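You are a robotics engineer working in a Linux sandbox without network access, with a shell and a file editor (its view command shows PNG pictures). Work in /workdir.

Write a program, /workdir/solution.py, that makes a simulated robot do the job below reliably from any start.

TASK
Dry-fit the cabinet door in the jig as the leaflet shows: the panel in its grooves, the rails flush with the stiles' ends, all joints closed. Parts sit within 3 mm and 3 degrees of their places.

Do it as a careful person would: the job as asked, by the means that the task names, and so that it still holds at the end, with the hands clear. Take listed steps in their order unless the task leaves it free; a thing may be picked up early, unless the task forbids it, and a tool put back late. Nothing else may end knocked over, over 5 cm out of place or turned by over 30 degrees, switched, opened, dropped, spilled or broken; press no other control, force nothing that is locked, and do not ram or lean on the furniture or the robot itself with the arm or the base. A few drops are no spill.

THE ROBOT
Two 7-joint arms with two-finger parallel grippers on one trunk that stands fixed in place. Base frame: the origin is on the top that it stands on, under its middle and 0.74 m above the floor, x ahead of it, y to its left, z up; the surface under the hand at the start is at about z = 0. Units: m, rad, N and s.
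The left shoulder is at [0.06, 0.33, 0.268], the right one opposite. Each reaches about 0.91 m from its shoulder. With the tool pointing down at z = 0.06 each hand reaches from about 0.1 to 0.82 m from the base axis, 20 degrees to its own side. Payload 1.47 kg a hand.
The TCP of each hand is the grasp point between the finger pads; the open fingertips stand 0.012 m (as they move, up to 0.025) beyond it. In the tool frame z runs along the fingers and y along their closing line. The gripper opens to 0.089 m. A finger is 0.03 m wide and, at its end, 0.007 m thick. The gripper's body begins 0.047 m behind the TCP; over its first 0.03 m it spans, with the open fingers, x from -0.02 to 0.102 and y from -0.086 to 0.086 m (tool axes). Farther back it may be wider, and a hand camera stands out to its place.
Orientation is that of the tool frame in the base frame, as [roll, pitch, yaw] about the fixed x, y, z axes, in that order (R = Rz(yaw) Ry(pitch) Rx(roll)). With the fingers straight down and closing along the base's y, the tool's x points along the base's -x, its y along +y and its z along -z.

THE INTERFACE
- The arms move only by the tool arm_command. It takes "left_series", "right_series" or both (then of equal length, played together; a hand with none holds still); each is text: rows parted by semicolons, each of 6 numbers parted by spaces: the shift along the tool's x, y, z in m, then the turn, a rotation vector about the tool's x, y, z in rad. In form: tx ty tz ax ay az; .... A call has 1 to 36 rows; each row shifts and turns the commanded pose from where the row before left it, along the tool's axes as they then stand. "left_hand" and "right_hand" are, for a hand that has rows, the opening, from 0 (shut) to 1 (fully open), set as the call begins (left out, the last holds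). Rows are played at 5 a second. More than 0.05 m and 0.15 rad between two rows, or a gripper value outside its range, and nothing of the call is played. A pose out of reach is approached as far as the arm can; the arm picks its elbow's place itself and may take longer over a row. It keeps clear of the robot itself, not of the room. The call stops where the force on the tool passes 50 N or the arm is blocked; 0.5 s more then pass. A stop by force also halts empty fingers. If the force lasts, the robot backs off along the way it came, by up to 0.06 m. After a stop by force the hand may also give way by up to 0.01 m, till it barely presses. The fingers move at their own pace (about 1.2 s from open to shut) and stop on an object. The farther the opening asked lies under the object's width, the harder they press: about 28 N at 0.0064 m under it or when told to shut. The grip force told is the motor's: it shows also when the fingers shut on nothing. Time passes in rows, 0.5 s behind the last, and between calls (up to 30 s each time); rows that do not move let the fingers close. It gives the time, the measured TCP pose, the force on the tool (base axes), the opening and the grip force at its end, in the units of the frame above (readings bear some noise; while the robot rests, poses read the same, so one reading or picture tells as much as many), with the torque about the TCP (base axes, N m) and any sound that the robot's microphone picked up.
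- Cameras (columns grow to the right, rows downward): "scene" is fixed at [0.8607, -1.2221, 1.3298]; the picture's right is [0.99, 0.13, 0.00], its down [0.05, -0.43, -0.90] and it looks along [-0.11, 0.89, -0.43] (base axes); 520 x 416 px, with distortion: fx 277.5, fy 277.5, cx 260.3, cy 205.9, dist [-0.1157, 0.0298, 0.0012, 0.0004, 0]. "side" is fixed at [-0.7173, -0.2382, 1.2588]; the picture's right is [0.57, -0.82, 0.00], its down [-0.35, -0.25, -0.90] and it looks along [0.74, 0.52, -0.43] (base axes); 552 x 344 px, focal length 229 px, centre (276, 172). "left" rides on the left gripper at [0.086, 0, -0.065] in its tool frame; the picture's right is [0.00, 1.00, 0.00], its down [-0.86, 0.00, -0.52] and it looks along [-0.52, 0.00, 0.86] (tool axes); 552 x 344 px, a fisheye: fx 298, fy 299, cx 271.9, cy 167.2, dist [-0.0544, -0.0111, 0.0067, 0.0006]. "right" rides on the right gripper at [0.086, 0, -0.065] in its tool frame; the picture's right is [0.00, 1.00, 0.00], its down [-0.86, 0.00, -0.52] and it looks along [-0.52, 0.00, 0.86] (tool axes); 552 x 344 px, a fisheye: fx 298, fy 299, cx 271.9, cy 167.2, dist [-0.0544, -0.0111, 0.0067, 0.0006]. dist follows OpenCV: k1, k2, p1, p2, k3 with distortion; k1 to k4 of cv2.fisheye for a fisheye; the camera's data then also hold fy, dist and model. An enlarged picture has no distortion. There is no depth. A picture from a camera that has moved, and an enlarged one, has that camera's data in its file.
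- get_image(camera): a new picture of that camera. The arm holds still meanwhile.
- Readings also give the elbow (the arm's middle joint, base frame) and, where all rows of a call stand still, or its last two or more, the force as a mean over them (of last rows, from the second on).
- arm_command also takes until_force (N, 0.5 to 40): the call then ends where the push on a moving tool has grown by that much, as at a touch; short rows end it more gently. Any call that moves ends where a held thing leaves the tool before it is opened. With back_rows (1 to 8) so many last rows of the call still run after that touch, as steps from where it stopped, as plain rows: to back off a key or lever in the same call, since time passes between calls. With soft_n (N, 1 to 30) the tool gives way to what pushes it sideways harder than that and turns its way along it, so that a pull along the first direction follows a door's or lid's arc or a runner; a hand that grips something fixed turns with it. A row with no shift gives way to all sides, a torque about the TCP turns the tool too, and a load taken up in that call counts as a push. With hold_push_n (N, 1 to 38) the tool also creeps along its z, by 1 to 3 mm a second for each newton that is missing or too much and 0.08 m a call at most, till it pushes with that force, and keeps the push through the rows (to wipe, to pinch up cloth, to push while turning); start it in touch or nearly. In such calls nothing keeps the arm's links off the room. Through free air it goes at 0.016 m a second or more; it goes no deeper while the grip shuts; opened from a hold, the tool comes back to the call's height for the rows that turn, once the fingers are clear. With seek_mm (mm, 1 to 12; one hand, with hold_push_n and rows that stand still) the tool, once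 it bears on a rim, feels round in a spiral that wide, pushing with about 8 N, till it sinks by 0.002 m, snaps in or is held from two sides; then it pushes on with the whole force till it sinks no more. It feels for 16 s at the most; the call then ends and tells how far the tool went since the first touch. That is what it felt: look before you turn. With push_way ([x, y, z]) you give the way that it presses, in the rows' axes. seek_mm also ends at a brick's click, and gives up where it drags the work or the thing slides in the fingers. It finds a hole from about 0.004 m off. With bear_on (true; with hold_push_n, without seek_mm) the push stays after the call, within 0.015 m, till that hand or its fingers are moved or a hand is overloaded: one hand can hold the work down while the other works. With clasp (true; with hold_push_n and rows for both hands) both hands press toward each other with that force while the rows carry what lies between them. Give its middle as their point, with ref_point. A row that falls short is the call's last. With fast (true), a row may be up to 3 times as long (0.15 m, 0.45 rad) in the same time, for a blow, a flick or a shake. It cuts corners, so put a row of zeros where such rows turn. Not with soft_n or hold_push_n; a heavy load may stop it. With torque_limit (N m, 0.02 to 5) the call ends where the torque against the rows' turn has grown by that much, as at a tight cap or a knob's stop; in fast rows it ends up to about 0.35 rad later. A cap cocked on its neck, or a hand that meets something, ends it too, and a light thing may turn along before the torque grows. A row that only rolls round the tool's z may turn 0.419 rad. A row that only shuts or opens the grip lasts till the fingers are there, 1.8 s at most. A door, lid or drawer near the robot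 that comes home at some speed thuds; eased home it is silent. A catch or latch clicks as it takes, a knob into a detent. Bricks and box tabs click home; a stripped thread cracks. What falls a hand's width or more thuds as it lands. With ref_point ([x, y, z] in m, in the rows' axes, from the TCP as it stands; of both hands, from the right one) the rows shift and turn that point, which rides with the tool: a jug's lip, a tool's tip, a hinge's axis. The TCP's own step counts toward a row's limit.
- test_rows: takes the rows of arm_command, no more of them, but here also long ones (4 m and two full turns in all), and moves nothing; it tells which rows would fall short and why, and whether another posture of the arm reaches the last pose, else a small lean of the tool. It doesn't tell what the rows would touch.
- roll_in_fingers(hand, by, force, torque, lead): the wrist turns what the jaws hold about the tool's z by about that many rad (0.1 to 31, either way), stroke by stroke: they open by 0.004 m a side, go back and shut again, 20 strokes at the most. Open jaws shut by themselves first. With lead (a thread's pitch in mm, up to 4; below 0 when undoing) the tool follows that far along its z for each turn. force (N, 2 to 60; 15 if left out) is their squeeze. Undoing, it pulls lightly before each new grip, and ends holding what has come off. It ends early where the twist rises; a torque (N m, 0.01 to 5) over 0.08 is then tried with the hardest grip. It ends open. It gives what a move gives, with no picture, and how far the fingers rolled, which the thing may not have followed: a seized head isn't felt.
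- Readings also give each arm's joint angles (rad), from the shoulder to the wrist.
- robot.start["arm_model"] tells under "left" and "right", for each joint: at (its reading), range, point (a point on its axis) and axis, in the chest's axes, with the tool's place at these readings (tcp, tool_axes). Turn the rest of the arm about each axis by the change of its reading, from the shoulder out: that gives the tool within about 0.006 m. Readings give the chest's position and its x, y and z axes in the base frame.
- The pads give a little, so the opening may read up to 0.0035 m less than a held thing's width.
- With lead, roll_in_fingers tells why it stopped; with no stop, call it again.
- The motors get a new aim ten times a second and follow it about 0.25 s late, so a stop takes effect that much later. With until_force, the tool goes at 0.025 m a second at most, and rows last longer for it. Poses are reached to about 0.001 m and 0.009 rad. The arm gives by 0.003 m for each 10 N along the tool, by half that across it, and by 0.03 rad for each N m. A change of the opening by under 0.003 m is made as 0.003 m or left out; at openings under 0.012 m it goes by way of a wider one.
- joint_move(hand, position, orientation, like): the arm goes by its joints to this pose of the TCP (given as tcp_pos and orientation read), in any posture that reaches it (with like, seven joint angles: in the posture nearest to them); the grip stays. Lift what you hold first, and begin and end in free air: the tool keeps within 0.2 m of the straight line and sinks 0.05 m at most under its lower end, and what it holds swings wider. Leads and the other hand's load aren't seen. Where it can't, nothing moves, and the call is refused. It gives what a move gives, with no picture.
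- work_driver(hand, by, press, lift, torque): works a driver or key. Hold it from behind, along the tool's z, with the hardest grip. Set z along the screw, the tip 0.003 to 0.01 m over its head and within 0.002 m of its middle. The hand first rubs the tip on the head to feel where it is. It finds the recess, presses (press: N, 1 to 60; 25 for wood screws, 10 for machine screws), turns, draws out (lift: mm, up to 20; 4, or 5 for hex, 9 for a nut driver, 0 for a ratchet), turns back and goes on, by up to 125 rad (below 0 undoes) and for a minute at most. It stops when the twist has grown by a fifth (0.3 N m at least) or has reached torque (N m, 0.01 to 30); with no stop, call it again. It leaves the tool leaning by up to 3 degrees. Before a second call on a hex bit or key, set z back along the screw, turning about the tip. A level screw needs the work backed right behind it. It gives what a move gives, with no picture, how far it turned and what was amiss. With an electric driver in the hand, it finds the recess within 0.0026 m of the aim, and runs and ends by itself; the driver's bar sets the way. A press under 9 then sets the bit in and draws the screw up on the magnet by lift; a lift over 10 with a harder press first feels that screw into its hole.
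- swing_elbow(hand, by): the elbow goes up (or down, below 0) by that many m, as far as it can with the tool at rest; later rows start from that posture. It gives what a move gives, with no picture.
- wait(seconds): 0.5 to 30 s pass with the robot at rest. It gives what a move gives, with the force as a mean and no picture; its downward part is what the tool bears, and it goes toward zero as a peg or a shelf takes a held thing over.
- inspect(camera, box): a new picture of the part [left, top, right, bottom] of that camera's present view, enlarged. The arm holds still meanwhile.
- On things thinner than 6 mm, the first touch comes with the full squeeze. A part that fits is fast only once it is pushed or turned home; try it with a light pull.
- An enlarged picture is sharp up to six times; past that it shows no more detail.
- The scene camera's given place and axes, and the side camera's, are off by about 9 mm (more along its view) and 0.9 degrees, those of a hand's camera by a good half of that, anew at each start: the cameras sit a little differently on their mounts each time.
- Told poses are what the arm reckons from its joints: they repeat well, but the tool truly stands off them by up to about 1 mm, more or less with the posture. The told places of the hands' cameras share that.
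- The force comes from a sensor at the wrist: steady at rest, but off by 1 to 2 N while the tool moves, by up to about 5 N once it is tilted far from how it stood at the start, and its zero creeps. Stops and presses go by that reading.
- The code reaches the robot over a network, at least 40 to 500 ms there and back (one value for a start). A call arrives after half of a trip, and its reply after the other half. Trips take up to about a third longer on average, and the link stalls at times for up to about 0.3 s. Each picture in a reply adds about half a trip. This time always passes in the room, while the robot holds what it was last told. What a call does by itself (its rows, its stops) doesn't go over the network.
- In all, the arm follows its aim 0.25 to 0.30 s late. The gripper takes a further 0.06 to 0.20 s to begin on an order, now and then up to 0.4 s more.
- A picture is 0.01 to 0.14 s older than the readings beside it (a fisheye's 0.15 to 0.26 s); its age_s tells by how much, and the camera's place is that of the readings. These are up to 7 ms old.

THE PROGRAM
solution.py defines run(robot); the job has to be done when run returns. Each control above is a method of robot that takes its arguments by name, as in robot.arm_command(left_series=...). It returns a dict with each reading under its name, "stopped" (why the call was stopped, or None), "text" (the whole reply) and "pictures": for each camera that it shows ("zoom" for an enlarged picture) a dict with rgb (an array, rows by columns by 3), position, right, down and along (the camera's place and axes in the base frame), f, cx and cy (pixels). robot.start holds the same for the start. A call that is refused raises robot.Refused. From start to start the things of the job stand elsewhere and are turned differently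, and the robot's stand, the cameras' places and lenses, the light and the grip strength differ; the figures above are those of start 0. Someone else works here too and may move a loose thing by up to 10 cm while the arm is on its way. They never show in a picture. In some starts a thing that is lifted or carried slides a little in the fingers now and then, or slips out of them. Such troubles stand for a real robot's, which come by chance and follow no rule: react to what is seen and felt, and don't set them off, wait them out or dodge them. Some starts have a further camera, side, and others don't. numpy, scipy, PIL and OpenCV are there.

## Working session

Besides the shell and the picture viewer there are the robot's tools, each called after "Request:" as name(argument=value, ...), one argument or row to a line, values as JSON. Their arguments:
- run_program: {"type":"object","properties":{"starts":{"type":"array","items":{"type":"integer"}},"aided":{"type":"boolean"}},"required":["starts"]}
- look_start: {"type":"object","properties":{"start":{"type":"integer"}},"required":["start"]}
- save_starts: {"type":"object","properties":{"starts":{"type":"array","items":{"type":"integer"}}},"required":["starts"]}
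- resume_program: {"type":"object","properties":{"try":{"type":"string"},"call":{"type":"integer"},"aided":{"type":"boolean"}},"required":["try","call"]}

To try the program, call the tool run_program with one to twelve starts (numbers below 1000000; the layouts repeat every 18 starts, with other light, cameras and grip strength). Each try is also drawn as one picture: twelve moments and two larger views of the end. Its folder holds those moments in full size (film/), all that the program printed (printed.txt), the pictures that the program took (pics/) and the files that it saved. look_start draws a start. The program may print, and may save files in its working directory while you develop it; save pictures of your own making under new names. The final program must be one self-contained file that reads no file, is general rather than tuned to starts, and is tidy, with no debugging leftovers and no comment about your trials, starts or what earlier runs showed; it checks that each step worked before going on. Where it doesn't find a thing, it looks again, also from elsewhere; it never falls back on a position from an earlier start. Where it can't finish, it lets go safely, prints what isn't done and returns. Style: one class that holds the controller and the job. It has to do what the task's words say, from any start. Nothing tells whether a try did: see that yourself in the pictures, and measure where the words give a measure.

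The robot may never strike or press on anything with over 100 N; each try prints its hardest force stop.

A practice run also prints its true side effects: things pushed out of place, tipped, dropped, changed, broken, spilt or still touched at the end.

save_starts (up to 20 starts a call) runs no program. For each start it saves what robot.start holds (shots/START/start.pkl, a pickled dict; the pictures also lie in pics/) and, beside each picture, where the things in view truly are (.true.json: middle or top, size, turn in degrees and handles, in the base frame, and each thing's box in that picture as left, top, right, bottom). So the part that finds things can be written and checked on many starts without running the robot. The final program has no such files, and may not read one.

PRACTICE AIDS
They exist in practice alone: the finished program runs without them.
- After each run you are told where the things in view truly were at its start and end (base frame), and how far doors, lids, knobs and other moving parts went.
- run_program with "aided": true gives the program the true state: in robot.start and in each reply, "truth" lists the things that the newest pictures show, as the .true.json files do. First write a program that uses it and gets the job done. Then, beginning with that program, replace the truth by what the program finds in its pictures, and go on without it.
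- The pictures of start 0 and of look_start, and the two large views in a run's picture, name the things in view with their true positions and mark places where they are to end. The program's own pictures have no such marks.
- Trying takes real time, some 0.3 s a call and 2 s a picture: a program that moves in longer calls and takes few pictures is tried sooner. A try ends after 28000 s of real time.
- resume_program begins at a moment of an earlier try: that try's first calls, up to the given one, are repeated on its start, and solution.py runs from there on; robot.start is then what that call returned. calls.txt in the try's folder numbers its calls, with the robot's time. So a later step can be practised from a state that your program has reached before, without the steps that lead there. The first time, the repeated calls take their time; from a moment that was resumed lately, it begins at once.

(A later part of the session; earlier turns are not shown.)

```bash
cd /workdir && cat src/30_look.py src/50_grasp.py src/70_job.py
```

```text
    # ------------------------------------------------------------------ looking

    def picture(self, hand, target, half_angle):
        """An enlarged picture from a hand's camera, centred on a point."""
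        if self.state is not self.at_rest:
            self.state = self.at_rest = self.robot.wait(seconds=0.5)
        x, y, z = moved(inverse(self.tool(hand)), np.array([target]))[0] - [0.086, 0, -0.065]
        ray = unit(np.array([y, -0.855 * x - 0.518 * z, -0.518 * x + 0.855 * z]))
        half = min(298 * half_angle, 166)
        middle = np.clip([272, 167] + 298 * np.arccos(ray[2]) * unit(ray[:2]), half, np.array([552, 344]) - half)
        box = [int(v) for v in np.r_[middle - half, middle + half]]
        return self.make_view(hand, self.robot.inspect(camera=hand, box=box)['pictures']['zoom'])

    def aim(self, hand, target, offsets, upright=False):
        """Bring a camera to target + the first offset that it can reach, facing the target. Returns whether it could.

        With upright the camera leads on the far side of the hand, so that views from all round also roll it round.
        """
        now = self.joints(hand)
        for offset in offsets:
            ray = unit(-offset)
            across = unit(np.cross([1e-3, 0, 1], ray))
            facing = frame(target + offset, np.c_[np.cross(across, ray), across, ray])
            best, least = None, np.inf
            for roll in np.arange(-3, 5) * np.pi / 4:
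                tool = facing @ frame(turn=[0, 0, roll]) @ frame(turn=[0, 0.33, 0]) @ frame([-0.086, 0, 0.065])
                posture, cost = self.posture_for(hand, tool)
                if posture is not None:
                    cost += 3 * abs(roll) if upright else length(posture - now)
                    best, least = (posture, cost) if cost < least else (best, least)
            if best is not None:
                self.travel(hand, best)
                return True
        return False

    def change_of_view(self):
        """A turn about the vertical, so that each new look after a failure is from somewhere else."""
        return frame(turn=[0, 0, 0.55 * np.sin(1.9 * self.relooks)])[:3, :3]

    def views_of(self, hand, target, offsets, half_angle=0.5, upright=False):
        """Pictures of a point from about these offsets, as far as the hand gets there."""
        views, spreads = [], np.array([0, 0.1, 0.1, 0.15, 0.15, 0.2, 0.2, 0.25, 0.3, 0.3, 0.4, 0.4])
        for offset in np.array(offsets) @ self.change_of_view():
            near = offset + self.random.normal(0, length(offset), (12, 3)) * [1, 1, 0.4] * spreads[:, None]
            if self.aim(hand, np.array(target, float), near, upright):
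                views.append(self.picture(hand, target, half_angle))
        if len(views) < min(2, len(offsets) - 1):
            raise RuntimeError(f'the {hand} hand cannot get its camera into place')
        return views

    # ------------------------------------------------------------------ choosing grasps

    def grasps(self, kind):
        """The ways to pinch a part, in its own frame: one list for each turn of the hand."""
        half, families = kind.size / 2, []
        pad = np.array(list(itertools.product(np.linspace(-0.013, 0.013, 7), [0], np.linspace(-0.033, -0.001, 17))))
        marks = [np.linspace(-h, h, 2 * round(h / np.clip(h / 4, 0.003, 0.02)) + 1) for h in half]
        for axis, angle, roll in itertools.product(np.flatnonzero(half < 0.04), np.arange(24) * np.pi / 12, (1, -1)):
            closing, width = np.eye(3)[axis], kind.size[axis]
            along = frame(turn=angle * closing)[:3, (axis + 1) % 3]
            turn, family = np.c_[np.cross(roll * closing, along), roll * closing, along], []
            for tip in itertools.product(*[[0] if k == axis else marks[k] for k in range(3)]):
                pose, touch = frame(tip - along * self.fingertip(width), turn), moved(frame(tip, turn), pad)
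                touch = touch[np.all(np.abs(touch) < half, 1)]
                x, _, z = moved(inverse(pose), kind.shape.points[::3]).T
                if len(touch) > 0.16 * len(pad) and not np.any((z < -0.033) & (x > -0.04) & (x < 0.115)):
                    family.append(Record(pose=pose, width=width, by_faces=axis == 1, touch=touch.mean(0),
                                         cost=2 * len(pad) / len(touch) + along @ tip))
            families += [family] if family else []
        return families

    def crowding(self, grasp, pose, things):
        """How closely the hand passes the things on its way to a grasp, at the opening that suits best."""
        way = np.array([pose @ grasp.pose @ frame([0, 0, -back]) for back in (0, 0.02, 0.045)])
        shut = [self.room_between(self.hand_shape(grasp.width), way[0], [thing]) for thing in things]
        best = np.inf, grasp.width
        for opening in np.minimum(grasp.width + np.array([0.026, 0.016, 0.008]), 0.089) if min(shut) > 0.001 else ():
            rooms = np.minimum(shut, [self.room_between(self.hand_shape(opening), way, [thing]) for thing in things])
            rooms = np.r_[rooms, (opening - grasp.width) / 2]
            cost = np.sum(np.maximum(0.008 - rooms, 0) ** 2) / 0.002 ** 2
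            if rooms.min() > 0.001 and cost < best[0]:
                best = cost, opening
        return best

    def holds(self, part, poses, things, by_faces):
        """The ways in which a hand can come down to the part at each of these poses, the easiest first."""
        holds = []
        for family in part.kind.grasps:
            leans = np.array([np.arccos(np.clip(-(pose @ family[0].pose)[2, 2], -1, 1)) for pose in poses])
            if leans.max() > 0.9 or (by_faces and not family[0].by_faces):
                continue
            costs = [grasp.cost + (length(poses[-1][:2, :3] @ grasp.touch) / 0.025) ** 2 for grasp in family]
            least, best = np.inf, None
            for k in np.argsort(costs):
                if costs[k] < least:
                    crowding, openings = zip(*(self.crowding(family[k], pose, things) for pose in poses))
                    if costs[k] + sum(crowding) < least:
                        least, best = costs[k] + sum(crowding), dict(grasp=family[k], openings=openings)
            for hand in self.arms if best else ():
                postures, efforts = zip(*(self.posture_for(hand, *self.way_down(part, pose, best['grasp']),
                                                           other=self.arms[self.OTHER[hand]].rest) for pose in poses))
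                if sum(efforts) < np.inf:
                    holds.append(Record(hand=hand, postures=postures, **best,
                                        cost=least + 6 * leans @ leans + 0.5 * sum(efforts) + length(postures[0] - postures[-1])))
        return sorted(holds, key=lambda hold: hold.cost)

    @staticmethod
    def righting(part, pose):
        """The turn about its foot that brings a part upright, if it leans a little at this pose."""
        across, lowest = pose[:3, 1], moved(pose, part.shape.corners)[:, 2].min()
        if abs(across[2]) > 0.25:
            return np.eye(4)
        up = unit([0, 0, 1] - across[2] * across)
        foot = pose[:3, 3] - up * (pose[2, 3] - lowest - 0.007)
        return frame(foot, np.cross(up, [0, 0, 1])) @ frame(-foot)

    def way_down(self, part, pose, grasp):
        """Tool poses: with the part lifted clear of all the work, the same with the part upright, and at this pose."""
        lowest = moved(pose, part.shape.corners)[:, 2].min()
        near_door = length(pose[:2, 3] - self.jig.pose[:2, 3]) < 0.25
        lifted = frame([0, 0, max((self.door_height if near_door else 0.11) + 0.035 - lowest, 0.03)])
        return [move @ pose @ grasp.pose for move in (lifted, lifted @ self.righting(part, pose), np.eye(4))]

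    def meeting(self, part, giver, taker):
        """The postures in which one hand offers a part and the other is about to take it: low, and not over the door."""
        grasps = {hold.hand: hold.grasp.pose for hold in (giver, taker)}
        facing = Rotation.align_vectors([0, 1, 0], grasps['right'][:3, 2] - grasps['left'][:3, 2])[0].as_matrix()
        places = np.array([[0.49, self.jig.pose[1, 3] + y, z] for y in (0, 0.12, -0.12, 0.22, -0.22) for z in (0.2, 0.25, 0.3)])
        risks = 60 * places[:, 2] - 40 * np.minimum(self.distance(self.work_space()[1], places * [1, 1, 0]), 0.12)
        least, best, rest = np.inf, None, self.arms[taker.hand].rest
        self.arms[giver.hand].load = Record(shape=part.shape, in_hand=inverse(giver.grasp.pose))
        for k, yaw, roll in itertools.product(np.argsort(risks), (0, 0.5, -0.5), np.arange(12) * np.pi / 6):
            pose = frame(places[k], [0, 0, yaw]) @ frame(turn=[0, roll, 0]) @ frame(turn=facing)
            offer, tool = pose @ giver.grasp.pose, pose @ taker.grasp.pose
            if max(offer[2, 2], tool[2, 2]) > 0.2 or risks[k] + 4 > least:
                continue
            posture, cost = self.posture_for(giver.hand, offer, other=rest)
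            cost += risks[k] + (0 if posture is None else length(posture - giver.postures[0]))
            if cost < least and self.room_between(self.hand_shape(0.05), tool, self.things()) > 0.03:
                retreat = self.predict(giver.hand, posture, self.line([offer, offer @ frame([0, 0, -0.11])]))
                if retreat is None or retreat[-1, 3] < self.LOW[3] or self.gaps(giver.hand, retreat, other=rest).min() < 0.012:
                    continue
                before, effort = self.posture_for(taker.hand, tool @ frame([0, 0, -0.12]), tool, other=posture)
                cost += effort + (0 if before is None else length(before - taker.postures[-1]))
                if cost < least:
                    least, best = cost, (posture, before)
        self.arms[giver.hand].load = None
        return best

    def choose_holds(self, part, seat):
        """How to bring a part to its seat: the hold that lifts it, the hold that sets it in and, if they differ, their meeting."""
        def ranked(*first):
            holds = [Record(goal=seat.pose @ turn, **vars(hold)) for turn in part.kind.alike
                     for hold in self.holds(part, [*first, seat.pose @ turn], things, True)]
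            return sorted(holds, key=lambda hold: hold.cost)

        things = [self.bench, *self.things(part)]
        plans = [(hold.cost, hold, hold) for hold in ranked(part.pose)[:1]]
        takers = ranked() if not plans or plans[0][0] > 30 else []
        for hand in self.arms:
            for taker in [hold for hold in takers if hold.hand == hand][:4]:
                in_the_way = Record(shape=self.hand_shape(taker.openings[0]), pose=part.pose @ taker.grasp.pose)
                givers = [hold for hold in self.holds(part, [part.pose], [in_the_way, *things], False) if hold.hand != hand]
                plans += [(giver.cost + taker.cost + 15, giver, taker) for giver in givers[:2]]
        for _, giver, taker in sorted(plans, key=lambda plan: plan[0]):
            meeting = None if giver is taker else self.meeting(part, giver, taker)
            if giver is taker or meeting:
                return giver, taker, meeting
        return None, None, None

    # ------------------------------------------------------------------ getting ready

    def park(self, hand):
        """Take a hand up and out to its own side."""
        arm = self.arms[hand]
        if arm.rest is None or self.gaps(hand, arm.rest).min() < 0.03 or not self.allowed(hand, arm.rest[None])[0]:
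            places = self.places([0.47, 0.55, 0.63], [1.5 * arm.foot[1]], np.arange(-3, 3, 0.6))
            options = [self.posture_for(hand, place @ frame([0, 0, 0.29], self.DOWN)) for place in places]
            options = [(cost + abs(posture[6]), posture) for posture, cost in options if posture is not None]
            if not options:
                raise RuntimeError(f'the {hand} arm has no room to wait')
            arm.rest = min(options, key=lambda option: option[0])[1]
        if length(arm.rest - self.joints(hand)) > 0.2:
            self.travel(hand, arm.rest)

    def calibrate(self, hand, guess=None):
        """See the jig from all round, which also shows how the camera sits on its mount. Returns the jig's pose."""
        mount, jig, fits = self.arms[hand].mount, Record(shape=self.jig.shape), []
        side, middle = 1 if hand == 'left' else -1, (0.49, 0.03) if guess is None else guess[:2, 3]
        views = self.views_of(hand, [*middle, 0.03], upright=True, offsets=[
            (-0.14, 0, 0.39), (0.01, -0.12 * side, 0.37), (0.17, 0.03 * side, 0.36), (0.01, 0.23 * side, 0.35)])
        guess = self.find_steel_plate(views) if guess is None else guess
        for shift, first in itertools.product((0, 0.02, -0.02), (0, 5)):
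            jig.pose, mount.pose = guess @ frame([shift, 0, 0]), np.eye(4)
            self.adjust([jig], views, [(jig, self.ON_BENCH), (mount, self.ON_MOUNT)],
                        (20, 16, 16, 12, 12, 8, 8, 8, 6, 6, 4, 4, 3, 2, 2)[first:])
            fits.append((self.support(jig, views, self.fitted), jig.pose, mount.pose))
        quality, pose, mount.pose = max(fits, key=lambda fit: fit[0])
        print('calibrate', hand, round(quality, 2), motion(pose)[[0, 1, 5]])  #D
        if quality < 0.55:
            raise RuntimeError(f'the {hand} camera does not show the jig')
        self.bench_views = views
        return pose

    def find_jig(self):
        self.jig.pose = self.calibrate('right')

    def find_leaflet(self):
        views = self.views_of('right', [0.19, 0, 0.14], [(0.33, -0.35, 0.33), (0.45, -0.1, 0.33)])
        places = self.places(np.arange(0.12, 0.27, 0.006), np.arange(-0.13, 0.13, 0.008), np.arange(1.25, 1.9, 0.03))
        self.find(self.leaflet, views, places, [self.jig])
        self.bench_views = self.bench_views[:4] + views

    def find_wall(self):
        views = self.views_of('right', [0, 0.38, 0.47], [(0.42, -0.36, 0.19), (0.3, -0.5, 0.15)])
        views += self.views_of('right', [0.58, -0.42, 0], [(-0.1, 0.1, 0.45)], half_angle=0.57)
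        places = self.places(np.arange(-0.08, 0.08, 0.008), np.arange(0.38, 0.68, 0.008), np.arange(-0.1, 0.1, 0.012))
        self.find(self.wall, self.bench_views + views, places, [self.jig, self.leaflet])

    def find(self, thing, views, places, others):
        seen = Record(shape=thing.shape, pose=None)
        quality = self.search(seen, views, places, self.ON_BENCH, others)
        print('find', thing.name, round(quality, 2), motion(seen.pose)[[0, 1, 5]])  #D
        if quality < 0.4:
            raise RuntimeError(f'the pictures do not show the {thing.name}')
        thing.pose = seen.pose

    def slide_leaflet(self, goal):
        """Take the leaflet by its top edge and carry it just over the bench to another place."""
        def way_to(tool):
            return [frame([0.03, 0, 0.09]) @ tool, frame([-0.006, 0, 0.04]) @ tool, tool]

        start, options = self.leaflet.pose, []
        self.leaflet.pose = min(start, goal, key=lambda pose: pose[1, 3])
        for along, lean, roll in itertools.product((0, 0.03, -0.03), (0, 0.3, -0.3), (0, np.pi)):
            grasp = self.SHEET @ frame([along, 0.001, 0.287], [0, np.pi + lean, 0]) @ frame(turn=[0, 0, roll])
            posture, cost = self.posture_for('right', *way_to(start @ grasp), *way_to(goal @ grasp)[::-1])
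            options.append((cost + 30 * abs(along), posture, grasp))
        self.leaflet.pose, (cost, posture, grasp) = start, min(options, key=lambda option: option[0])
        if cost == np.inf:
            raise RuntimeError('the right hand cannot move the leaflet')
        self.travel('right', posture)
        self.grip('right', 0.06)
        if not self.feel('right', way_to(start @ grasp)):
            self.grip('right', 0)
            up = frame([0, 0, 0.004])
            self.feel('right', [up @ start @ grasp, up @ goal @ grasp, goal @ grasp], force=10)
            self.grip('right', 0.06)
        self.leaflet.pose = self.tool('right') @ inverse(grasp)
        self.play('right', way_to(self.tool('right'))[::-1], 0.015)
        self.grip('right', 0.089)
        self.persist(self.find_leaflet)

    def bring_leaflet(self, goal):
        for tolerance in (0.004, 0.01, 0.015, 0.03):
            if length(moved(self.leaflet.pose - goal, self.leaflet.shape.corners)).max() < tolerance:
                return self.park('right')
            if tolerance < 0.03:
                self.slide_leaflet(goal)
        raise RuntimeError('the leaflet does not come along')

    # Postures that sketch the left arm's way: round the stud, between the rod's tip and the mast, up, and forward.
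    WAY_OUT = np.array([[0.15, -0.95, -1.1, 1.55, -0.75, 1.75, 1.6], [-0.25, -0.82, -0.8, 1.3, -0.9, 1.8, 1.1],
                        [-0.8, -1.05, -0.2, 1.65, -1.1, 2.05, 0.8], [-0.85, -1.2, 0, 1.7, -0.2, 2.15, 0.85],
                        [-0.9, -1.15, 0.2, 1.78, -0.05, 1.5, 0.85], [-1.45, -1.3, 0.5, 1.72, -0.25, 1.4, 0.8],
                        [-1.78, -1.1, 0.8, 1.6, -0.25, 1.2, 0.5], [-1.75, -0.3, 0.9, 1.48, -0.05, 1.1, 0.25],
                        [-1.2, 0.45, 1.3, 1.48, 0.2, 1.15, 0.1], [-0.6, 0.75, 0.95, 1.35, 0.45, 1.35, 0],
                        [0.2, 0.55, 0.1, 1.2, 0.1, 1.45, 0]])

    def way_out(self):
        """Join the sketched way where that is easiest, and fit it to the room as measured."""
        now = self.joints('left')
        room = [self.gaps('left', self.spaced([now, posture], 0.1)).min() for posture in self.WAY_OUT]
        rest = self.WAY_OUT[np.argmax(np.minimum(room, 0) + 1e-4 * np.arange(len(room))):]
        return self.ease('left', np.vstack([self.explore('left', now, rest[0]), rest[1:]]), 80)

    def place_aside(self):
        """The nearest place for the leaflet that is clear of the left arm's way out, the right arm's foot and the jig."""
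        def cost(move):
            foot = self.box([-0.21, -0.097, 0], [0.21, 0.097, 0.01], home @ move)
            lacks = [0.006 - (self.distance(self.sheet(home @ move), middles[:, 0]) - radii[0]).min(),
                     0.077 - self.distance(foot, self.arms['right'].foot),
                     0.008 - self.distance(foot, moved(self.jig.pose, self.jig.shape.corners)).min()]
            return 100 * np.maximum(lacks, 0).sum() + np.abs(motion(move)) @ [1, 3, 0, 0, 0, 1]

        home, self.leaflet.pose = self.leaflet.pose, self.leaflet.pose @ frame([-0.1, 0, 0])
        middles, radii = self.body('left', self.way_out())
        self.leaflet.pose = home
        return home @ min(self.places(-np.arange(0, 0.14, 0.01), -np.arange(0, 0.04, 0.01), (0, 0.04, 0.08, 0.12)), key=cost)

    def free_left_arm(self):
        """Bring the left elbow out from behind the rod. Its shoulder sweeps wide, so the leaflet may have to make way."""
        self.persist(self.find_wall)
        if self.joints('left')[1] < 0.05:
            self.park('right')
            self.bring_leaflet(self.place_aside())
            self.follow('left', self.way_out())

    def get_ready(self):
        self.persist(self.find_jig)
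        self.persist(self.find_leaflet)
        home = self.leaflet.pose
        self.persist(self.free_left_arm)
        aside, self.leaflet.pose = self.leaflet.pose, home
        self.park('left')
        self.leaflet.pose = aside
        self.bring_leaflet(home)
        self.persist(self.calibrate, 'left', self.jig.pose)
```

```bash
cd /workdir && sed -n 1,300p src/60_handle.py
```

```text
    # ------------------------------------------------------------------ handling parts

    def check_grips(self):
        for hand, arm in self.arms.items():
            if arm.load and self.state[hand + '_grip_width'] < arm.load.grasp.width - 0.005:
                name, arm.load, self.last_seen = arm.load.kind.name, None, self.tool(hand)[:2, 3]
                raise RuntimeError(f'the {name} slipped out of the {hand} hand')

    def grip(self, hand, opening):
        """Set the fingers and wait for them."""
        self.play(hand, [self.tool(hand)], opening=opening)

    def feel(self, hand, poses, step=0.005, force=8):
        """Move slowly and stop at a touch. Returns whether there was one."""
        return bool(self.play(hand, poses, step, until_force=force))

    def has_room(self, hand, poses):
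        """Whether rows from the present posture get through these poses with the arm clear."""
        postures = self.predict(hand, self.joints(hand), self.line([self.tool(hand), *poses]))
        return postures is not None and self.gaps(hand, postures, low=True).min() > 0.006

    def force(self, hand):
        self.state = self.at_rest = self.robot.wait(seconds=0.5)
        return np.array(self.state[hand + '_contact_force'])

    @staticmethod
    def slips(part):
        """The poses to which a part may have slid or swung between the fingers that hold it."""
        pivot, shifts = frame(part.grasp.touch, part.grasp.pose[:3, :3]), np.linspace(-0.024, 0.024, 13)
        moves = np.tile([frame(turn=[0, angle, 0]) for angle in np.linspace(-0.6, 0.6, 31)], (13, 13, 1, 1, 1))
        moves[..., 0, 3], moves[..., 2, 3] = shifts[:, None, None], shifts[:, None]
        return part.pose @ pivot @ moves.reshape(-1, 4, 4) @ inverse(pivot)

    def sight(self, hand, part):
        """Correct a part's pose by what the hand that is to take it sees."""
        views, others = [self.picture(hand, part.pose[:3, 3], 0.55)], self.things(part)
        before = part.pose  #D
        if self.arms[self.OTHER[hand]].load is part:
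            self.search(part, views, self.slips(part), self.LOOSE / 2, others)
        else:
            self.adjust([part], views, [(part, self.AT_HAND)], (8, 6, 4, 3, 2, 2), others)
        print('   sight', hand, round(self.support(part, views, others), 2), mm(inverse(before) @ part.pose))  #D
        if self.support(part, views, others) < 0.45:
            raise RuntimeError(f'the {part.kind.name} is no longer where it was')

    def take(self, part, hold, posture):
        """Go to a part, looking at it on the way, and close the fingers on it."""
        hand, grasp, back = hold.hand, hold.grasp, frame([0, 0, -0.06])
        self.travel(hand, posture)
        came = [self.tool(hand)]
        try:
            self.sight(hand, part)
            tool = part.pose @ grasp.pose
            if not self.has_room(hand, [tool @ back, tool]) or self.feel(hand, [tool @ back]):
                raise RuntimeError(f'something is in the way to the {part.kind.name}')
            came.append(self.tool(hand))
            self.sight(hand, part)
            tool = part.pose @ grasp.pose
            self.grip(hand, hold.openings[0])
            part.tare = self.force(hand)
            self.feel(hand, [tool @ back, tool], 0.003, 6)
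            if length(self.tool(hand)[:3, 3] - tool[:3, 3]) > 0.005:
                raise RuntimeError(f'the fingers do not get round the {part.kind.name}')
            self.grip(hand, 0)
            print('   gripped', self.state[hand + '_grip_width'], self.state[hand + '_contact_force'], mm(inverse(tool) @ self.tool(hand)))  #D
            if not -0.0045 < self.state[hand + '_grip_width'] - grasp.width < 0.003:
                self.grip(hand, hold.openings[0])
                raise RuntimeError(f'the fingers missed the {part.kind.name}')
        except RuntimeError:
            self.feel(hand, came[::-1], force=20)
            raise
        finally:
            self.forget(part)
        part.grasp, part.in_hand, self.arms[hand].load = grasp, inverse(grasp.pose), part

    def release(self, hand, opening, back):
        """Let go of what a hand holds and draw the fingers off it."""
        self.arms[hand].load = None
        self.grip(hand, opening)
        self.play(hand, [self.tool(hand) @ frame([0, 0, -back])], 0.008)

    def rise(self, hand):
        """Go straight up till the hand and its load are over the work."""
        for _ in range(3):
            middles, radii = self.body(hand, self.joints(hand))
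            lifts = np.arange(0, 0.25, 0.005)
            room = np.min([self.distance(box, middles[0, 6] + lifts[:, None, None] * [0, 0, 1]) - radii[6]
                           for box in self.work_space()], (0, 2))
            lift = lifts[np.argmax(room > 0.025)]
            if not lift or not self.feel(hand, [frame([0, 0, lift]) @ self.tool(hand)], force=15):
                return
        raise RuntimeError(f'the {hand} hand is caught')

    def lift(self, hold):
        """Lift the part just gripped, upright so that it does not jam in a slot, and feel that nothing hangs on it."""
        hand, part = hold.hand, self.arms[hold.hand].load
        tool = self.righting(part, part.pose) @ self.tool(hand)
        caught = self.feel(hand, [frame([0, 0, 0.001]) @ tool, frame([0, 0, 0.025]) @ tool], force=12)
        weight = (part.tare - self.force(hand))[2]
        print('   weight', part.kind.name, round(weight, 2), caught)  #D
        if caught or weight > 0.9 + 7500 * part.kind.size.prod():
            self.feel(hand, [tool])
            self.release(hand, hold.openings[0], 0.05)
            raise RuntimeError(f'something holds on to the {part.kind.name}')
        self.rise(hand)

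    def fetch(self, part, giver, taker, meeting):
        """Pick a part up and, where it needs another grasp, hand it over."""
        self.park(self.OTHER[giver.hand])
        self.take(part, giver, giver.postures[0])
        part.home = part.pose
        self.lift(giver)
        if meeting:
            self.travel(giver.hand, meeting[0])
            part.pose = self.tool(giver.hand) @ part.in_hand
            self.take(part, taker, meeting[1])
            self.release(giver.hand, giver.openings[0], 0.11)
            self.grip(giver.hand, 0.089)
            self.park(giver.hand)

    def inland(self, points):
        """How far points are from the bench's edges."""
        x, y, _ = moved(inverse(self.wall.pose), points).T
        return np.min([0.702 - x, y + 1.08, 0.143 - y], 0)

    def open_places(self, part, pose):
        """The part's pose shifted to rest on free pieces of the bench, the roomiest and nearest first."""
        spots = self.places(np.arange(0.31, 0.62, 0.02), np.arange(-0.5, 0.66, 0.02), [0])[:, :3, 3]
        shifts = spots[self.inland(spots) > 0.09] - [*pose[:2, 3], moved(pose, part.shape.corners)[:, 2].min()]
        taken = np.vstack([moved(thing.pose, thing.shape.points * scale)[:, :2]
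                           for thing in self.things(part) for scale in (1, 0.5)])
        room = np.array([cdist((moved(pose, part.shape.filling) + shift)[:, :2], taken).min() for shift in shifts])
        order = np.argsort(0.15 * length(shifts) - np.minimum(room, 0.06))
        return [frame(shift) @ pose for shift in shifts[order[room[order] > 0.028]]]

    def resting_places(self, part):
        """Where a held part may be set down: where it came from, or squarely under the fingers on the free bench."""
        yield part.home
        axis = np.abs(part.in_hand[2, :3]).argmax()
        upright = Rotation.align_vectors([0, 0, -1], part.pose[:3, axis] * part.in_hand[2, axis])[0].as_matrix()
        for yaw in (0, 1, -1, 2, -2, 3):
            yield from self.open_places(part, frame(part.pose[:3, 3], [0, 0, yaw]) @ frame(turn=upright @ part.pose[:3, :3]))[:120:4]

    def put_down(self, hand):
        """Set a held part down and let go of it; for want of a better place, right under the hand."""
        part = self.arms[hand].load
        part.pose, grasp = self.tool(hand) @ part.in_hand, Record(pose=inverse(part.in_hand), width=part.grasp.width)
        for pose in self.resting_places(part):
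            crowding, opening = self.crowding(grasp, pose, [self.bench, *self.things()])
            posture, cost = self.posture_for(hand, *self.way_down(part, pose, grasp))
            if crowding + cost < np.inf:
                self.travel(hand, posture)
                break
        else:
            pose, opening = frame([0, 0, -part.pose[2, 3]]) @ part.pose, grasp.width + 0.016
        self.feel(hand, [frame([0, 0, -0.01]) @ pose @ grasp.pose], 0.003, 5)
        self.last_seen = pose[:2, 3]
        self.release(hand, opening, 0.05)
        self.rise(hand)

    # ------------------------------------------------------------------ parts that no hand can grasp

    @staticmethod
    def apart(part, pose):
        """How far a part's corners have to go at most to reach a pose, and the like pose for which that is least."""
        poses = pose @ part.kind.alike
        spans = length(moved(poses - part.pose, part.shape.corners)).max(1)
        return spans.min(), poses[spans.argmin()]

    def strokes(self, part, tools, opening, cost):
        """How either hand can come down, go through these tool poses and rise, touching nothing but the part."""
        high = frame([0, 0, self.door_height + 0.045 - tools[0][2, 3]])
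        tools = [high @ tools[0], *tools, frame([0, 0, 0.08]) @ tools[-1]]
        if self.room_between(self.hand_shape(opening), self.line(tools), self.things(part)) < 0.003:
            return []
        found = [(hand, *self.posture_for(hand, *tools, other=self.arms[self.OTHER[hand]].rest)) for hand in self.arms]
        return [Record(hand=hand, posture=posture, cost=cost + effort, opening=opening, tools=tools[1:-1])
                for hand, posture, effort in found if posture is not None]

    def touch_down(self, part, stroke):
        """Begin a stroke: come down till the fingers touch. Returns the force that the hand felt in the air."""
        hand, tool, on_board = stroke.hand, stroke.tools[0], part is self.boards['left']
        self.park(self.OTHER[hand])
        self.travel(hand, stroke.posture)
        if not on_board:
            self.forget(part)
            self.sight(hand, part)
        if not self.has_room(hand, stroke.tools):
            raise RuntimeError(f'the {hand} arm has no room at the {part.kind.name}')
        self.grip(hand, stroke.opening)
        tare = self.force(hand)
        if not self.feel(hand, [frame([0, 0, 0.006]) @ tool], force=5):
            self.feel(hand, [frame([0, 0, -0.01]) @ tool], 0.001, 3)
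        print('   touch', hand, mm(inverse(tool) @ self.tool(hand)), self.force(hand) - tare)  #D
        if self.tool(hand)[2, 3] > tool[2, 3] + (0.018 if on_board else 0.004):
            raise RuntimeError(f'something is in the way to the {part.kind.name}')
        return tare

    def fingertips(self, face, size):
        """Tool poses, with opening and cost, that set both fingertips on a face of this length and width."""
        for lean, bearing in itertools.product((0.1, -0.1, 0.45, -0.45, 0.8, -0.8), np.arange(8) * np.pi / 4):
            tips = frame(turn=[0, 0, bearing]) @ frame(turn=[0, np.pi + lean, 0])
            opening = np.clip((size / (np.abs(tips[:2, 1]) + 1e-9)).min() - 0.025, 0, 0.08)
            yield face @ tips @ frame([0.015 * np.sign(tips[2, 0]), 0, -self.fingertip(opening)]), opening, 8 * abs(lean)

    def slides_freely(self, part, way):
        """Whether a part gets through these poses with nothing more in its way than at the first."""
        least = min(self.room_between(part.shape, way[0], self.things(part)), 0) - 0.002
        return self.room_between(part.shape, frame([0, 0, 0.002]) @ self.line(way, 0.012), self.things(part)) > least

    def first_stroke(self, part, ways, contacts):
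        """The easiest stroke along the first of these lists of poses that is free for the part and for a hand on it."""
        for way in ways:
            way = np.array([part.pose, *way])
            if self.slides_freely(part, way):
                strokes = (stroke for tool, opening, cost in contacts(way)
                           for stroke in self.strokes(part, way @ inverse(way[0]) @ tool, opening, cost))
                stroke = min(itertools.islice(strokes, 8), key=lambda stroke: stroke.cost, default=None)
                if stroke:
                    print('   drag', stroke.hand, part.kind.name, part.pose[:3, 3].round(3), 'to', way[-1][:2, 3].round(3), round(motion(way[-1] @ inverse(part.pose))[5], 2), len(way), stroke.tools[0][:3, 2].round(1), round(stroke.opening, 3), round(stroke.cost))  #D
                    return Record(goal=way[-1], **vars(stroke))
        return None

    def presses(self, part):
        """How a hand can set its fingertips on a part's upper face: in the middle, or else beside it."""
        axis = np.abs(part.pose[2, :3]).argmax()
        up, side, size = np.eye(3)[axis] * np.sign(part.pose[2, axis]), np.eye(3)[axis - 1], part.kind.size[[axis - 1, axis - 2]]
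        face, presses = part.pose @ frame(up * part.kind.size / 2, np.c_[side, np.cross(up, side), up]), []
        for spot in 0.22 * size * [(0, 0), (1, 0), (-1, 0), (0, 1), (0, -1)]:
            for tool, opening, cost in self.fingertips(face @ frame([*spot, 0]), size - 2 * np.abs(spot)):
                if self.room_between(self.hand_shape(opening), tool, [part]) > -0.001 and self.strokes(part, [tool], opening, cost):
                    presses.append((tool, opening, cost + 200 * length(spot)))
            if len(presses) > 2:
                break
        return presses

    def pressing_stroke(self, part, ways):
        presses = self.presses(part)
        return presses and self.first_stroke(part, ways, lambda way: presses)

    def drag(self, part, stroke):
        """Draw a part along under the fingertips. Returns whether there was a stroke for that."""
        if stroke:
            hand, first, push = stroke.hand, stroke.tools[0], 9 if np.abs(part.pose[2, :3]).max() > 0.9988 else 5
            self.touch_down(part, stroke)
            self.play(hand, frame((self.tool(hand) - first)[:3, 3]) @ np.array([first] * 3 + stroke.tools), 0.006,
                      hold_push_n=push, push_way=(-first[2, :3]).tolist())
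            print('   dragged', self.state['stopped'], self.state[hand + '_contact_force'], self.state[hand + '_torque'], mm(inverse(stroke.tools[-1]) @ self.tool(hand)))  #D
            part.pose, self.last_seen = stroke.goal, stroke.goal[:2, 3]
        return bool(stroke)

    def behind(self, part, way):
        """Tool poses, with opening and cost, that set a fingertip behind the panel's edge where there is room."""
        ahead, rim = unit((way[-1] - way[0])[:3, 3]), moved(part.pose, part.shape.points * [1, 0, 1])
        rim = rim[((rim - part.pose[:3, 3]) @ ahead < 0) & (np.abs(np.cross(rim - part.pose[:3, 3], ahead)[:, 2]) < 0.04)]
        tips = np.vstack([point * [1, 1, 0] + np.arange(0.0015, max(point[2] - 0.003, 0.002), 0.002)[:, None] * [0, 0, 1]
                          for point in rim])
        room = np.min([self.depth(thing.shape, moved(inverse(thing.pose), tips + along * ahead))
                       for thing in self.things(part) for along in np.arange(-0.015, 0.07, 0.01)], 0)
        aside = np.abs(np.cross(tips - part.pose[:3, 3], ahead)[:, 2])
        costs = aside + 30 * np.maximum(0.007 - room, 0) + 0.1 * tips[:, 2]
        for tilt, span in ((0, 0), (0.4, 0.08)) if costs.min() < 0.05 else ():
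            for tool, opening, cost in self.fingertips(frame(tips[costs.argmin()], np.cross([0, 0, tilt], ahead)), span):
                tool = tool @ frame([0, np.copysign(opening / 2, tool[:3, 1] @ ahead), 0])
                over_bench = self.room_between(self.hand_shape(opening), tool, [self.bench]) > 0
                for back in np.arange(0.006, 0.045, 0.003) if over_bench else ():
                    down = [frame([0, 0, height] - back * ahead) @ tool for height in (0.04, 0.01, 0)]
                    if self.room_between(self.hand_shape(opening), down, [part]) > 0.003:
                        yield down[-1], opening, 2 * cost
                        break

    def nudge(self, part, ways):
        """Push the panel by its edge off what props it up, along one of these ways. Returns whether one could be taken."""
        stroke = self.first_stroke(part, ways, partial(self.behind, part))
        if stroke:
            self.touch_down(part, stroke)
            self.play(stroke.hand, stroke.tools[:1])
            self.feel(stroke.hand, stroke.tools[1:], force=5)
            print('   nudged', self.state['stopped'], mm(inverse(stroke.tools[-1]) @ self.tool(stroke.hand)))  #D
            self.last_seen = stroke.goal[:2, 3]
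        return bool(stroke)

    def tolls(self, part, poses):
        """What it costs to slide a flat part through each of these poses: dear past other things and close to the robot."""
        plan = np.zeros((400, 800), np.float32)
        for thing in self.things(part):
            cells = np.int32(moved(thing.pose, thing.shape.corners)[:, 1::-1] / 0.0025 + [400, 0])
            cv2.fillConvexPoly(plan, cv2.convexHull(cells), 300)
        cells = np.int32(moved(poses, part.shape.points[::5]) / 0.0025 + [0, 400, 0])
        return (1 + cv2.GaussianBlur(plan, (0, 0), 1.6)[cells[..., 0], cells[..., 1]].max(1)
                + 30 * np.maximum(0.4 - poses[:, 0, 3], 0) + 1000 * (self.inland(poses[:, :3, 3]) < 0.04))

    def route(self, part, flat):
        """Poses that lead the flat panel to a berth, if any do. It turns with the fingertips only while it slides."""
        cell, turn = 0.0135, np.pi / 24
        xs, ys = (np.arange(low + (at - low) % cell, 0.7, cell) for low, at in zip((0.2, -0.4), flat[:2, 3]))
        poses = self.places(xs, ys, np.arange(24) * turn) @ frame([0, 0, flat[2, 3]], flat[:3, :3])
        tolls = np.pad(self.tolls(part, poses).reshape(len(xs), len(ys), 24), ((0, 3), (0, 3), (0, 0)), constant_values=np.inf)
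```

```bash
cd /workdir && sed -n 300,600p src/60_handle.py; cat src/80_run.py
```

```text
        def node(pose):
            yaw = np.arctan2(np.cross(flat[:3, 0], pose[:3, 0])[2], flat[:3, 0] @ pose[:3, 0])
            return np.abs(xs - pose[0, 3]).argmin(), np.abs(ys - pose[1, 3]).argmin(), round(yaw / turn) % 24

        ends = {node(frame(0.022 * berth.edge[:3, 2]) @ berth.pose): berth
                for berth in self.berths(part) if self.pivots(part, berth, 0.02)}
        to_go = np.full(tolls.shape, np.inf)
        for end, berth in ends.items():
            to_go[end] = 3 * tolls[end] + 200 * length((berth.edge - self.jig.pose)[:3, 3])
        moves = [np.array([x * (3 if k else 1), y * (3 if k else 1), k])
                 for x, y, k in itertools.product((-1, 0, 1), repeat=3) if x or y]
        for move in moves * 80:
            to_go = np.minimum(to_go, np.roll(to_go, -move, (0, 1, 2)) + tolls * length(move))
        route = [flat]
        while node(route[-1]) not in ends:
            here = node(route[-1])
            if to_go[here] == np.inf:
                return []
            move = min(moves, key=lambda move: to_go[tuple((here + move) % to_go.shape)] + tolls[here] * length(move))
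            route.append(frame([xs[here[0] + move[0]], ys[here[1] + move[1]], flat[2, 3]], [0, 0, move[2] * turn])
                         @ frame(turn=route[-1][:3, :3]))
        berth, arriving = ends[node(route[-1])], Record(**{**vars(part), 'pose': route[-1]})
        route.append(self.apart(arriving, frame(0.008 * berth.edge[:3, 2]) @ berth.pose)[1])
        return route[1:] if self.slides_freely(part, route) else []

    def make_room(self, part, flat):
        """Draw the emptied board aside; for a flat panel, so that it gets a route. Returns whether the board was moved."""
        def helps(goal):
            board.pose = goal
            route = part.pose is not flat or self.route(part, flat)
            board.pose = start
            return route

        board, start = self.boards['left'], self.boards['left'].pose
        if start is None:
            return False
        shifts = [(x, y, 0) for y in (0.18, 0.14, 0.09, 0) for x in (0, 0.07, -0.06, -0.11) if x or y]
        goals = np.array([frame(shift) @ start for shift in shifts])
        goals = goals[(self.inland(goals[:, :3, 3]) > 0.085) & (goals[:, 0, 3] > 0.35)]
        ways = ([goal] for goal in goals if self.slides_freely(board, [start, goal]) and helps(goal))
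        stroke = self.pressing_stroke(board, ways)
        if stroke:
            board.home = start if board.home is None else board.home
            try:
                self.drag(board, stroke)
            finally:
                self.forget(part)
            self.clear_hands()
            self.survey(board.pose[:2, 3], with_board=True)
        return bool(stroke)

    def put_board_back(self):
        board = self.boards['left']
        for tries_left in (2, 1, 0) if board.home is not None else ():
            self.survey((board.home if board.pose is None else board.pose)[:2, 3], with_board=True)
            if board.pose is not None and length((board.pose - board.home)[:3, 3]) < 0.025:
                return
            ways = [[frame([0, y, 0]) @ board.home] for y in (0, 0.01, 0.02)]
            if not (tries_left and board.pose is not None and self.drag(board, self.pressing_stroke(board, ways))):
                raise RuntimeError('the board is not back in its place')
            self.clear_hands()

    def rescue(self, part):
        """Take a part one step toward where it can be grasped. Returns whether there was such a step."""
        def straight_to(goals):
            return ([frame((goal - flat)[:3, 3] * [1, 1, 0]) @ part.pose] for goal in goals)

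        axis = np.abs(part.pose[2, :3]).argmax()
        level = Rotation.align_vectors([0, 0, 1], part.pose[:3, axis] * part.pose[2, axis])[0].as_matrix()
        flat = frame([*part.pose[:2, 3], part.kind.size[axis] / 2], level @ part.pose[:3, :3])
        if abs(part.pose[2, axis]) > 0.9988 and part.pose[2, 3] < flat[2, 3] + 0.005:
            part.pose = flat
        goals = [pose for pose in self.open_places(part, flat) if 0.04 < length((pose - flat)[:2, 3]) < 0.3]
        if part.kind is not self.panel:
            good = (pose for pose in goals[:45:3] if self.holds(part, [pose], [self.bench, *self.things(part)], False))
            return self.drag(part, self.pressing_stroke(part, straight_to(itertools.chain(good, goals[self.relooks % 5:100:5]))))
        goals.sort(key=lambda goal: length((goal - flat)[:3, 3]) + 0.7 * length((goal - self.jig.pose)[:3, 3])
                   + 3 * max(0.4 - goal[0, 3], 0))
        lies_flat = part.pose is flat
        if lies_flat and self.stand_up(part):
            return True
        route = self.route(part, flat) if lies_flat else []
        if route and self.drag(part, self.pressing_stroke(part, [route[:end] for end in range(len(route), 0, -1)])):
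            return True
        if (self.boards['left'].home is None or lies_flat and not route) and self.make_room(part, flat):
            return True
        return (not lies_flat and self.nudge(part, straight_to(goals))
                or self.drag(part, self.pressing_stroke(part, straight_to(goals))))

    def berths(self, part):
        """Where the panel can lie with a long edge against the jig's side. At that edge y points up and z away."""
        berths = []
        for yaw, along in itertools.product((0, np.pi), np.linspace(-0.1, 0.1, 11)):
            edge = self.jig.pose @ frame(turn=[0, 0, yaw]) @ frame([along, -0.07, 0.003], [np.pi / 2, 0, 0])
            pose = edge @ frame([0, 0, self.SPAN / 2])
            if (self.inland(moved(edge, np.array([[0, 0, self.SPAN]])))[0] > 0.02
                    and self.room_between(part.shape, frame(0.008 * edge[:3, 2]) @ pose, self.things(part)) > 0.003):
                berths.append(Record(edge=edge, pose=pose, away=self.apart(part, pose)[0]))
        return berths

    def pivots(self, part, berth, run_up):
        """The strokes by which the fingers' sides shove the panel home into a berth and raise it like a ladder."""
        span = self.SPAN
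        tips = [(-0.003, span + run_up), (-0.003, span), (0.7 * span, 0.7 * span), (span - 0.02, 0.005)]
        strokes = []
        for side in (1, -1):
            tool = frame(turn=[np.pi / 2 - 0.04, 0, 0]) @ frame([0, 0.015, -self.fingertip(0.056)], [0, 0, side * np.pi / 2])
            strokes += self.strokes(part, [berth.edge @ frame([0, *tip]) @ tool for tip in tips], 0.056, 0)
        return strokes

    def stand_up(self, part):
        """Raise a flat panel onto its edge, if it lies in a berth. Returns whether it does."""
        options = [(stroke.cost + 200 * berth.away, berth, stroke) for berth in self.berths(part) if berth.away < 0.05
                   for stroke in self.pivots(part, berth, berth.away + 0.01)]
        if not options:
            return False
        _, berth, stroke = min(options, key=lambda option: option[0])
        hand, up, out = stroke.hand, berth.edge[:3, 1], berth.edge[:3, 2]
        print('   stand up', hand, berth.pose[:3, 3], round(berth.away, 3), out, stroke.tools[0][:3, 0], round(stroke.cost))  #D
        tare = self.touch_down(part, stroke)
        to_go = [1, berth.away + 0.01]
        while to_go[-1] < to_go[-2] - 0.001:
            self.play(hand, [frame(0.002 * (up + out)) @ self.tool(hand)])
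            self.feel(hand, [frame(-(to_go[-1] + 0.008) * out) @ self.tool(hand)], 0.001, 3)
            self.feel(hand, [frame(-0.005 * up) @ self.tool(hand)], 0.0005, 3)
            to_go.append((self.tool(hand) - stroke.tools[1])[:3, 3] @ out)
        print('   shoves', np.round(to_go, 4))  #D
        if abs(to_go[-1]) > 0.005:
            raise RuntimeError('the panel does not come flush with the jig')
        end = frame((stroke.tools[-1] - stroke.tools[1])[:3, 3]) @ self.tool(hand)
        t0 = self.tool(hand)  #D
        print('   home', mm(inverse(stroke.tools[1]) @ t0))  #D
        angles = 0, 0, 0.03, *np.linspace(0.1, np.arccos(0.0035 / self.SPAN), 13)
        rays = [np.cos(angle) * out + np.sin(angle) * up for angle in angles]
        for ray, next_ray in zip(rays, rays[1:]):
            push = (self.force(hand) - tare) @ ray
            print('   arc', round(push, 1), np.round((self.state[hand + '_contact_force'] - tare) @ berth.edge[:3, :3], 1), np.round(1000 * ((self.tool(hand) - t0)[:3, 3] @ berth.edge[:3, :3] + [0, 0, self.SPAN]), 1), self.picture(hand, self.tool(hand)[:3, 3] - [0, 0, 0.03], 0.4) and '')  #D
            if push < 1 and ray[2] > 0.6:
                # The panel's end has slid up from the fingertips and now leans on the fingers' sides.
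                if not self.feel(hand, [frame(0.012 * out) @ end], 0.002, 5):
                    self.feel(hand, [end], 0.0007, 5)
                self.play(hand, [frame(0.008 * out) @ self.tool(hand)], 0.003)
                break
            give = np.clip((push - 5 - 3 * ray[2] ** 4) / 5000, -0.001, 0.001)
            self.play(hand, [frame(self.SPAN * (next_ray - ray) + give * next_ray) @ self.tool(hand)], 0.003)
        print('   end', self.force(hand) - tare, mm(inverse(end) @ self.tool(hand)), self.picture(hand, self.tool(hand)[:3, 3] - [0, 0, 0.03], 0.5) and '')  #D
        self.play(hand, [frame(0.008 * up), frame(0.004 * out + 0.06 * up)] @ self.tool(hand), 0.002)
        return True

    # ------------------------------------------------------------------ building the door

    def watch(self, hand):
        """Bring a camera to where it sees the door's face."""
        own_side = unit(np.array([0.25, 1 if hand == 'left' else -1, 0]))
        ways = [frame(turn=[0, 0, yaw])[:3, 0] for yaw in np.arange(24) * np.pi / 12]
        offsets = np.array([way * reach + [0, 0, height] for way in ways for reach, height in ((0.33, 0.19), (0.27, 0.25))])
        merits = np.abs(offsets @ self.change_of_view() @ self.jig.pose[:3, 1]) + 0.6 * offsets @ own_side
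        if not self.aim(hand, self.jig.pose[:3, 3] + [0, 0, 0.11], offsets[np.argsort(-merits)]):
            raise RuntimeError(f'the {hand} hand cannot get a view of the door')

    def door_views(self, working=None):
        """Pictures from both hands, tied to the jig. A working hand looks down past its fingers."""
        views = [self.picture(hand, (self.tool(hand) @ frame([0, 0, 0.08]))[:3, 3], 0.55) if hand == working
                 else self.picture(hand, self.jig.pose[:3, 3] + [0, 0, 0.11], 0.45)
                 for hand in sorted(self.arms, key=lambda hand: hand != working)]
        self.adjust([self.jig], views, [(view, self.IN_VIEW) for view in views], (10, 8, 6, 4, 3, 2, 2),
                    self.things(self.jig) + [arm.load for arm in self.arms.values() if arm.load])
        return views

    def gauge(self, hand):
        """Measure where the held part is, against the jig and in the fingers."""
        part = self.arms[hand].load
        part.pose = self.tool(hand) @ part.in_hand
        views = self.door_views(hand)
        tool = self.camera(views[0]) @ inverse(views[0].told @ views[0].arm.mount.pose) @ self.tool(hand)
        part.pose = tool @ part.in_hand
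        quality = self.search(part, views, self.slips(part), self.IN_GRIP, self.things())
        print('   gauge', round(quality, 2), [round(float(self.support(self.jig, [v], [part, *self.fitted])), 2) for v in views], 'slip', mm(inverse(tool @ part.in_hand) @ part.pose), end=' ')  #D
        if quality < 0.4:
            raise RuntimeError(f'the {part.kind.name} is not to be seen in the hand')
        part.in_hand = inverse(tool) @ part.pose
        for turn in part.kind.confused[1:2]:
            twin = Record(shape=part.shape, pose=part.pose @ turn)
            self.adjust([twin], views, [(twin, self.IN_GRIP)], (4, 3, 2, 2), self.things())
            if self.evidence(twin, views, self.things()) > self.evidence(part, views, self.things()) + 20:
                raise RuntimeError(f"the {part.kind.name}'s groove faces the wrong way")

    def line_up(self, hand, goal):
        """Move the held part till the pictures show it at the goal. Returns the tool's pose for that."""
        part = self.arms[hand].load
        for _ in range(5):
            self.gauge(hand)
            print('off', mm(inverse(goal) @ part.pose))  #D
            miss = length(moved(goal - part.pose, part.shape.corners)).max()
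            aim = goal @ inverse(part.pose) @ self.tool(hand)
            way = [frame([0, 0, max(part.pose[2, 3] - goal[2, 3], 0)]) @ aim, aim]
            if not self.has_room(hand, way):
                break
            if self.feel(hand, way, 0.003, 6):
                self.play(hand, [frame([0, 0, 0.008]) @ self.tool(hand)], 0.003)
            elif miss < 0.003:
                return aim
        raise RuntimeError(f'the {part.kind.name} does not come into line')

    def lower(self, hand, seat, goal):
        """Lower the held part till it sits in its seat; where it lands on an edge, try beside that."""
        for x, y in ((0, 0), (0, 0), (0, 1), (0, -1), (1, 0), (-1, 0)):
            beside = frame(self.jig.pose[:3, :2] @ [x, y] * 0.0012) @ goal
            for height in seat.stages:
                tool = frame([0, 0, -height]) @ self.line_up(hand, frame([0, 0, height]) @ beside)
            for level in [*np.arange(0.004, height - 0.005, 0.025)[::-1], -0.005]:
                if self.feel(hand, [frame([0, 0, level]) @ tool], 0.0015, 8):
                    break
            print('   lower', x, y, mm(inverse(tool) @ self.tool(hand)), self.state[hand + '_contact_force'], self.state[hand + '_torque'], bool(self.state['stopped']))  #D
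            short = self.tool(hand)[2, 3] - tool[2, 3]
            if short > 0.0015:
                self.gauge(hand)
                short = moved(self.arms[hand].load.pose - goal, seat.kind.shape.corners)[:, 2].max() - 0.001
                print('short', round(short * 1000, 1))  #D
            if short <= 0.0015:
                return
            self.rise(hand)
            self.relooks += 1
            self.watch(self.OTHER[hand])
        raise RuntimeError(f'the {seat.name} does not go in')

    def set_in(self, seat, hold):
        """Carry the held part over its seat, line it up under the other hand's eye, lower it and let go."""
        hand, part = hold.hand, self.arms[hold.hand].load
        self.travel(hand, hold.postures[-1])
        self.watch(self.OTHER[hand])
        self.lower(hand, seat, hold.goal)
        self.note_door(seat, part)
        self.release(hand, hold.openings[-1], 0.045)
        self.rise(hand)
        self.grip(hand, 0.089)
        if self.misfits(self.door_views(hand), [seat]):
            self.check_door()

    def note_door(self, seat, part):
        """Note that a part sits in a seat, or none."""
        seat.part = part
        if part:
            part.pose = seat.pose
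        self.fitted = [seat.part for seat in self.seats if seat.part]
        self.door_height = max([0.11] + [moved(part.pose, part.shape.corners)[:, 2].max() for part in self.fitted])

    def misfits(self, views, seats):
        """Those of the seats whose part the pictures do not show in its place.

        Closed joints show no edge, so a part's height is judged by what rests on it, if anything does.
        """
        misfits = []
        for seat in seats:
            shape, others = Record(**vars(seat.kind.shape)), self.things(seat.part)
            for other in others:
                free = self.depth(other.shape, moved(inverse(other.pose) @ seat.pose, shape.points)) > 0.0008
                shape.points, shape.ways = shape.points[free], shape.ways[free]
            seen = Record(shape=shape, pose=seat.pose)
            covered = any(part.pose[2, 3] > seat.pose[2, 3] + 0.03 for part in self.fitted)
            self.adjust([seen], views, [(seen, self.IN_GRIP / 3 * (np.eye(6)[0] if covered else 1))], (6, 5, 4, 3, 2, 2), others)
            along, _, up = (moved(seen.pose - seat.pose, shape.corners) @ self.jig.pose[:3, :3]).T
            print('   check', seat.name, round(self.support(seen, views, others), 2), mm(inverse(seat.pose) @ seen.pose))  #D
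            if self.support(seen, views, others) < 0.35 or abs(along.mean()) > 0.0022 or up.max() > 0.003:
                misfits.append(seat)
        return misfits

    def check_door(self):
        """Look at the door from both sides. A part that two looks show off its seat has to be found and fitted anew."""
        framed = self.panel if self.seats[-1].part else None
        doubtful = [seat for seat in self.seats if seat.part and seat.kind is not framed]
        for _ in range(2):
            for hand in self.arms:
                self.park(hand)
            for hand in self.arms:
                self.watch(hand)
            views = self.door_views()
            if self.support(self.jig, views, self.things(self.jig)) < 0.55:
                self.find_jig()
                self.lay_out_seats()
                self.watch('right')
                views = self.door_views()
            doubtful = self.misfits(views, doubtful)
            if not doubtful:
                return
            self.relooks += 1
        for seat in doubtful:
            self.note_door(seat, None)
            self.last_seen = seat.pose[:2, 3]

    # ------------------------------------------------------------------ the job

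    def persist(self, step, *arguments):
        """Take a step, three times at most."""
        for tries_left in (2, 1, 0):
            try:
                return step(*arguments)
            except self.troubles as trouble:
                if not tries_left:
                    raise
                print(f'Setback: {trouble}.')
                self.relooks += 1

    def lay_out_seats(self):
        for seat in self.seats:
            seat.pose = self.jig.pose @ seat.in_jig
            self.note_door(seat, seat.part)

    def fill(self, seat):
        """Bring a part into a seat, for choice the one that stands most nearly as it is needed."""
        parts = [part for part in self.loose if part.kind is seat.kind]
        for part in sorted(parts, key=lambda part: -(seat.pose @ part.kind.alike @ inverse(part.pose))[:, 2, 2].max()):
            self.examine(part)
            if self.apart(part, seat.pose)[0] < 0.0025:
                self.forget(part)
                return self.note_door(seat, part)
            giver, taker, meeting = self.choose_holds(part, seat)
            print(self.robot.n, seat.name, giver and show(giver, part.pose), meeting and show(taker, taker.goal))  #D
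            if giver:
                self.fetch(part, giver, taker, meeting)
                return self.set_in(seat, taker)
        if not any(self.rescue(part) for part in parts):
            self.loose = []
            raise RuntimeError(f'no {seat.kind.name} can be grasped')
        return self.clear_hands()

    def clear_hands(self):
        """Both hands up, empty and open."""
        hands = [hand for hand, arm in self.arms.items() if arm.rest is not None]
        for hand in sorted(hands, key=lambda hand: self.arms[hand].load is not None):
            self.rise(hand)
            if self.arms[hand].load:
                self.put_down(hand)
            self.grip(hand, 0.089)
            self.park(hand)

    def assemble(self):
        """Fill the seats in their order, and take stock again after each setback."""
        setbacks, upset = 0, False
        for _ in range(45):
            try:
                if upset:
                    self.clear_hands()
                if self.fitted and upset or len(self.fitted) == len(self.seats):
                    self.check_door()
                upset, empty = False, [seat for seat in self.seats if not seat.part]
                if not empty:
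                    return
                self.find_missing_parts()
                self.fill(empty[0])
            except self.troubles as trouble:
                print(self.robot.n, end=' ')  #D
                print(f'Setback: {trouble}.')
                setbacks, upset, self.relooks = setbacks + 1, True, self.relooks + 1
                if setbacks > 8:  #D
                    raise  #D
                if setbacks > 15:
                    raise

    def tidy_up(self):
        self.clear_hands()
        try:
            self.put_board_back()
        except self.troubles:
            self.clear_hands()
            raise

    def run(self):
        try:
            self.get_ready()
            self.lay_out_seats()
            self.assemble()
        except self.troubles as trouble:
            print(f'Giving up: {trouble}.')
        try:
            self.persist(self.tidy_up)
        except self.troubles as trouble:
            print(f'Not tidied up: {trouble}.')
        missing = [seat.name for seat in self.seats if not seat.part]
        print(f'Not fitted: {", ".join(missing)}.' if missing else 'The door is dry-fitted.')
```

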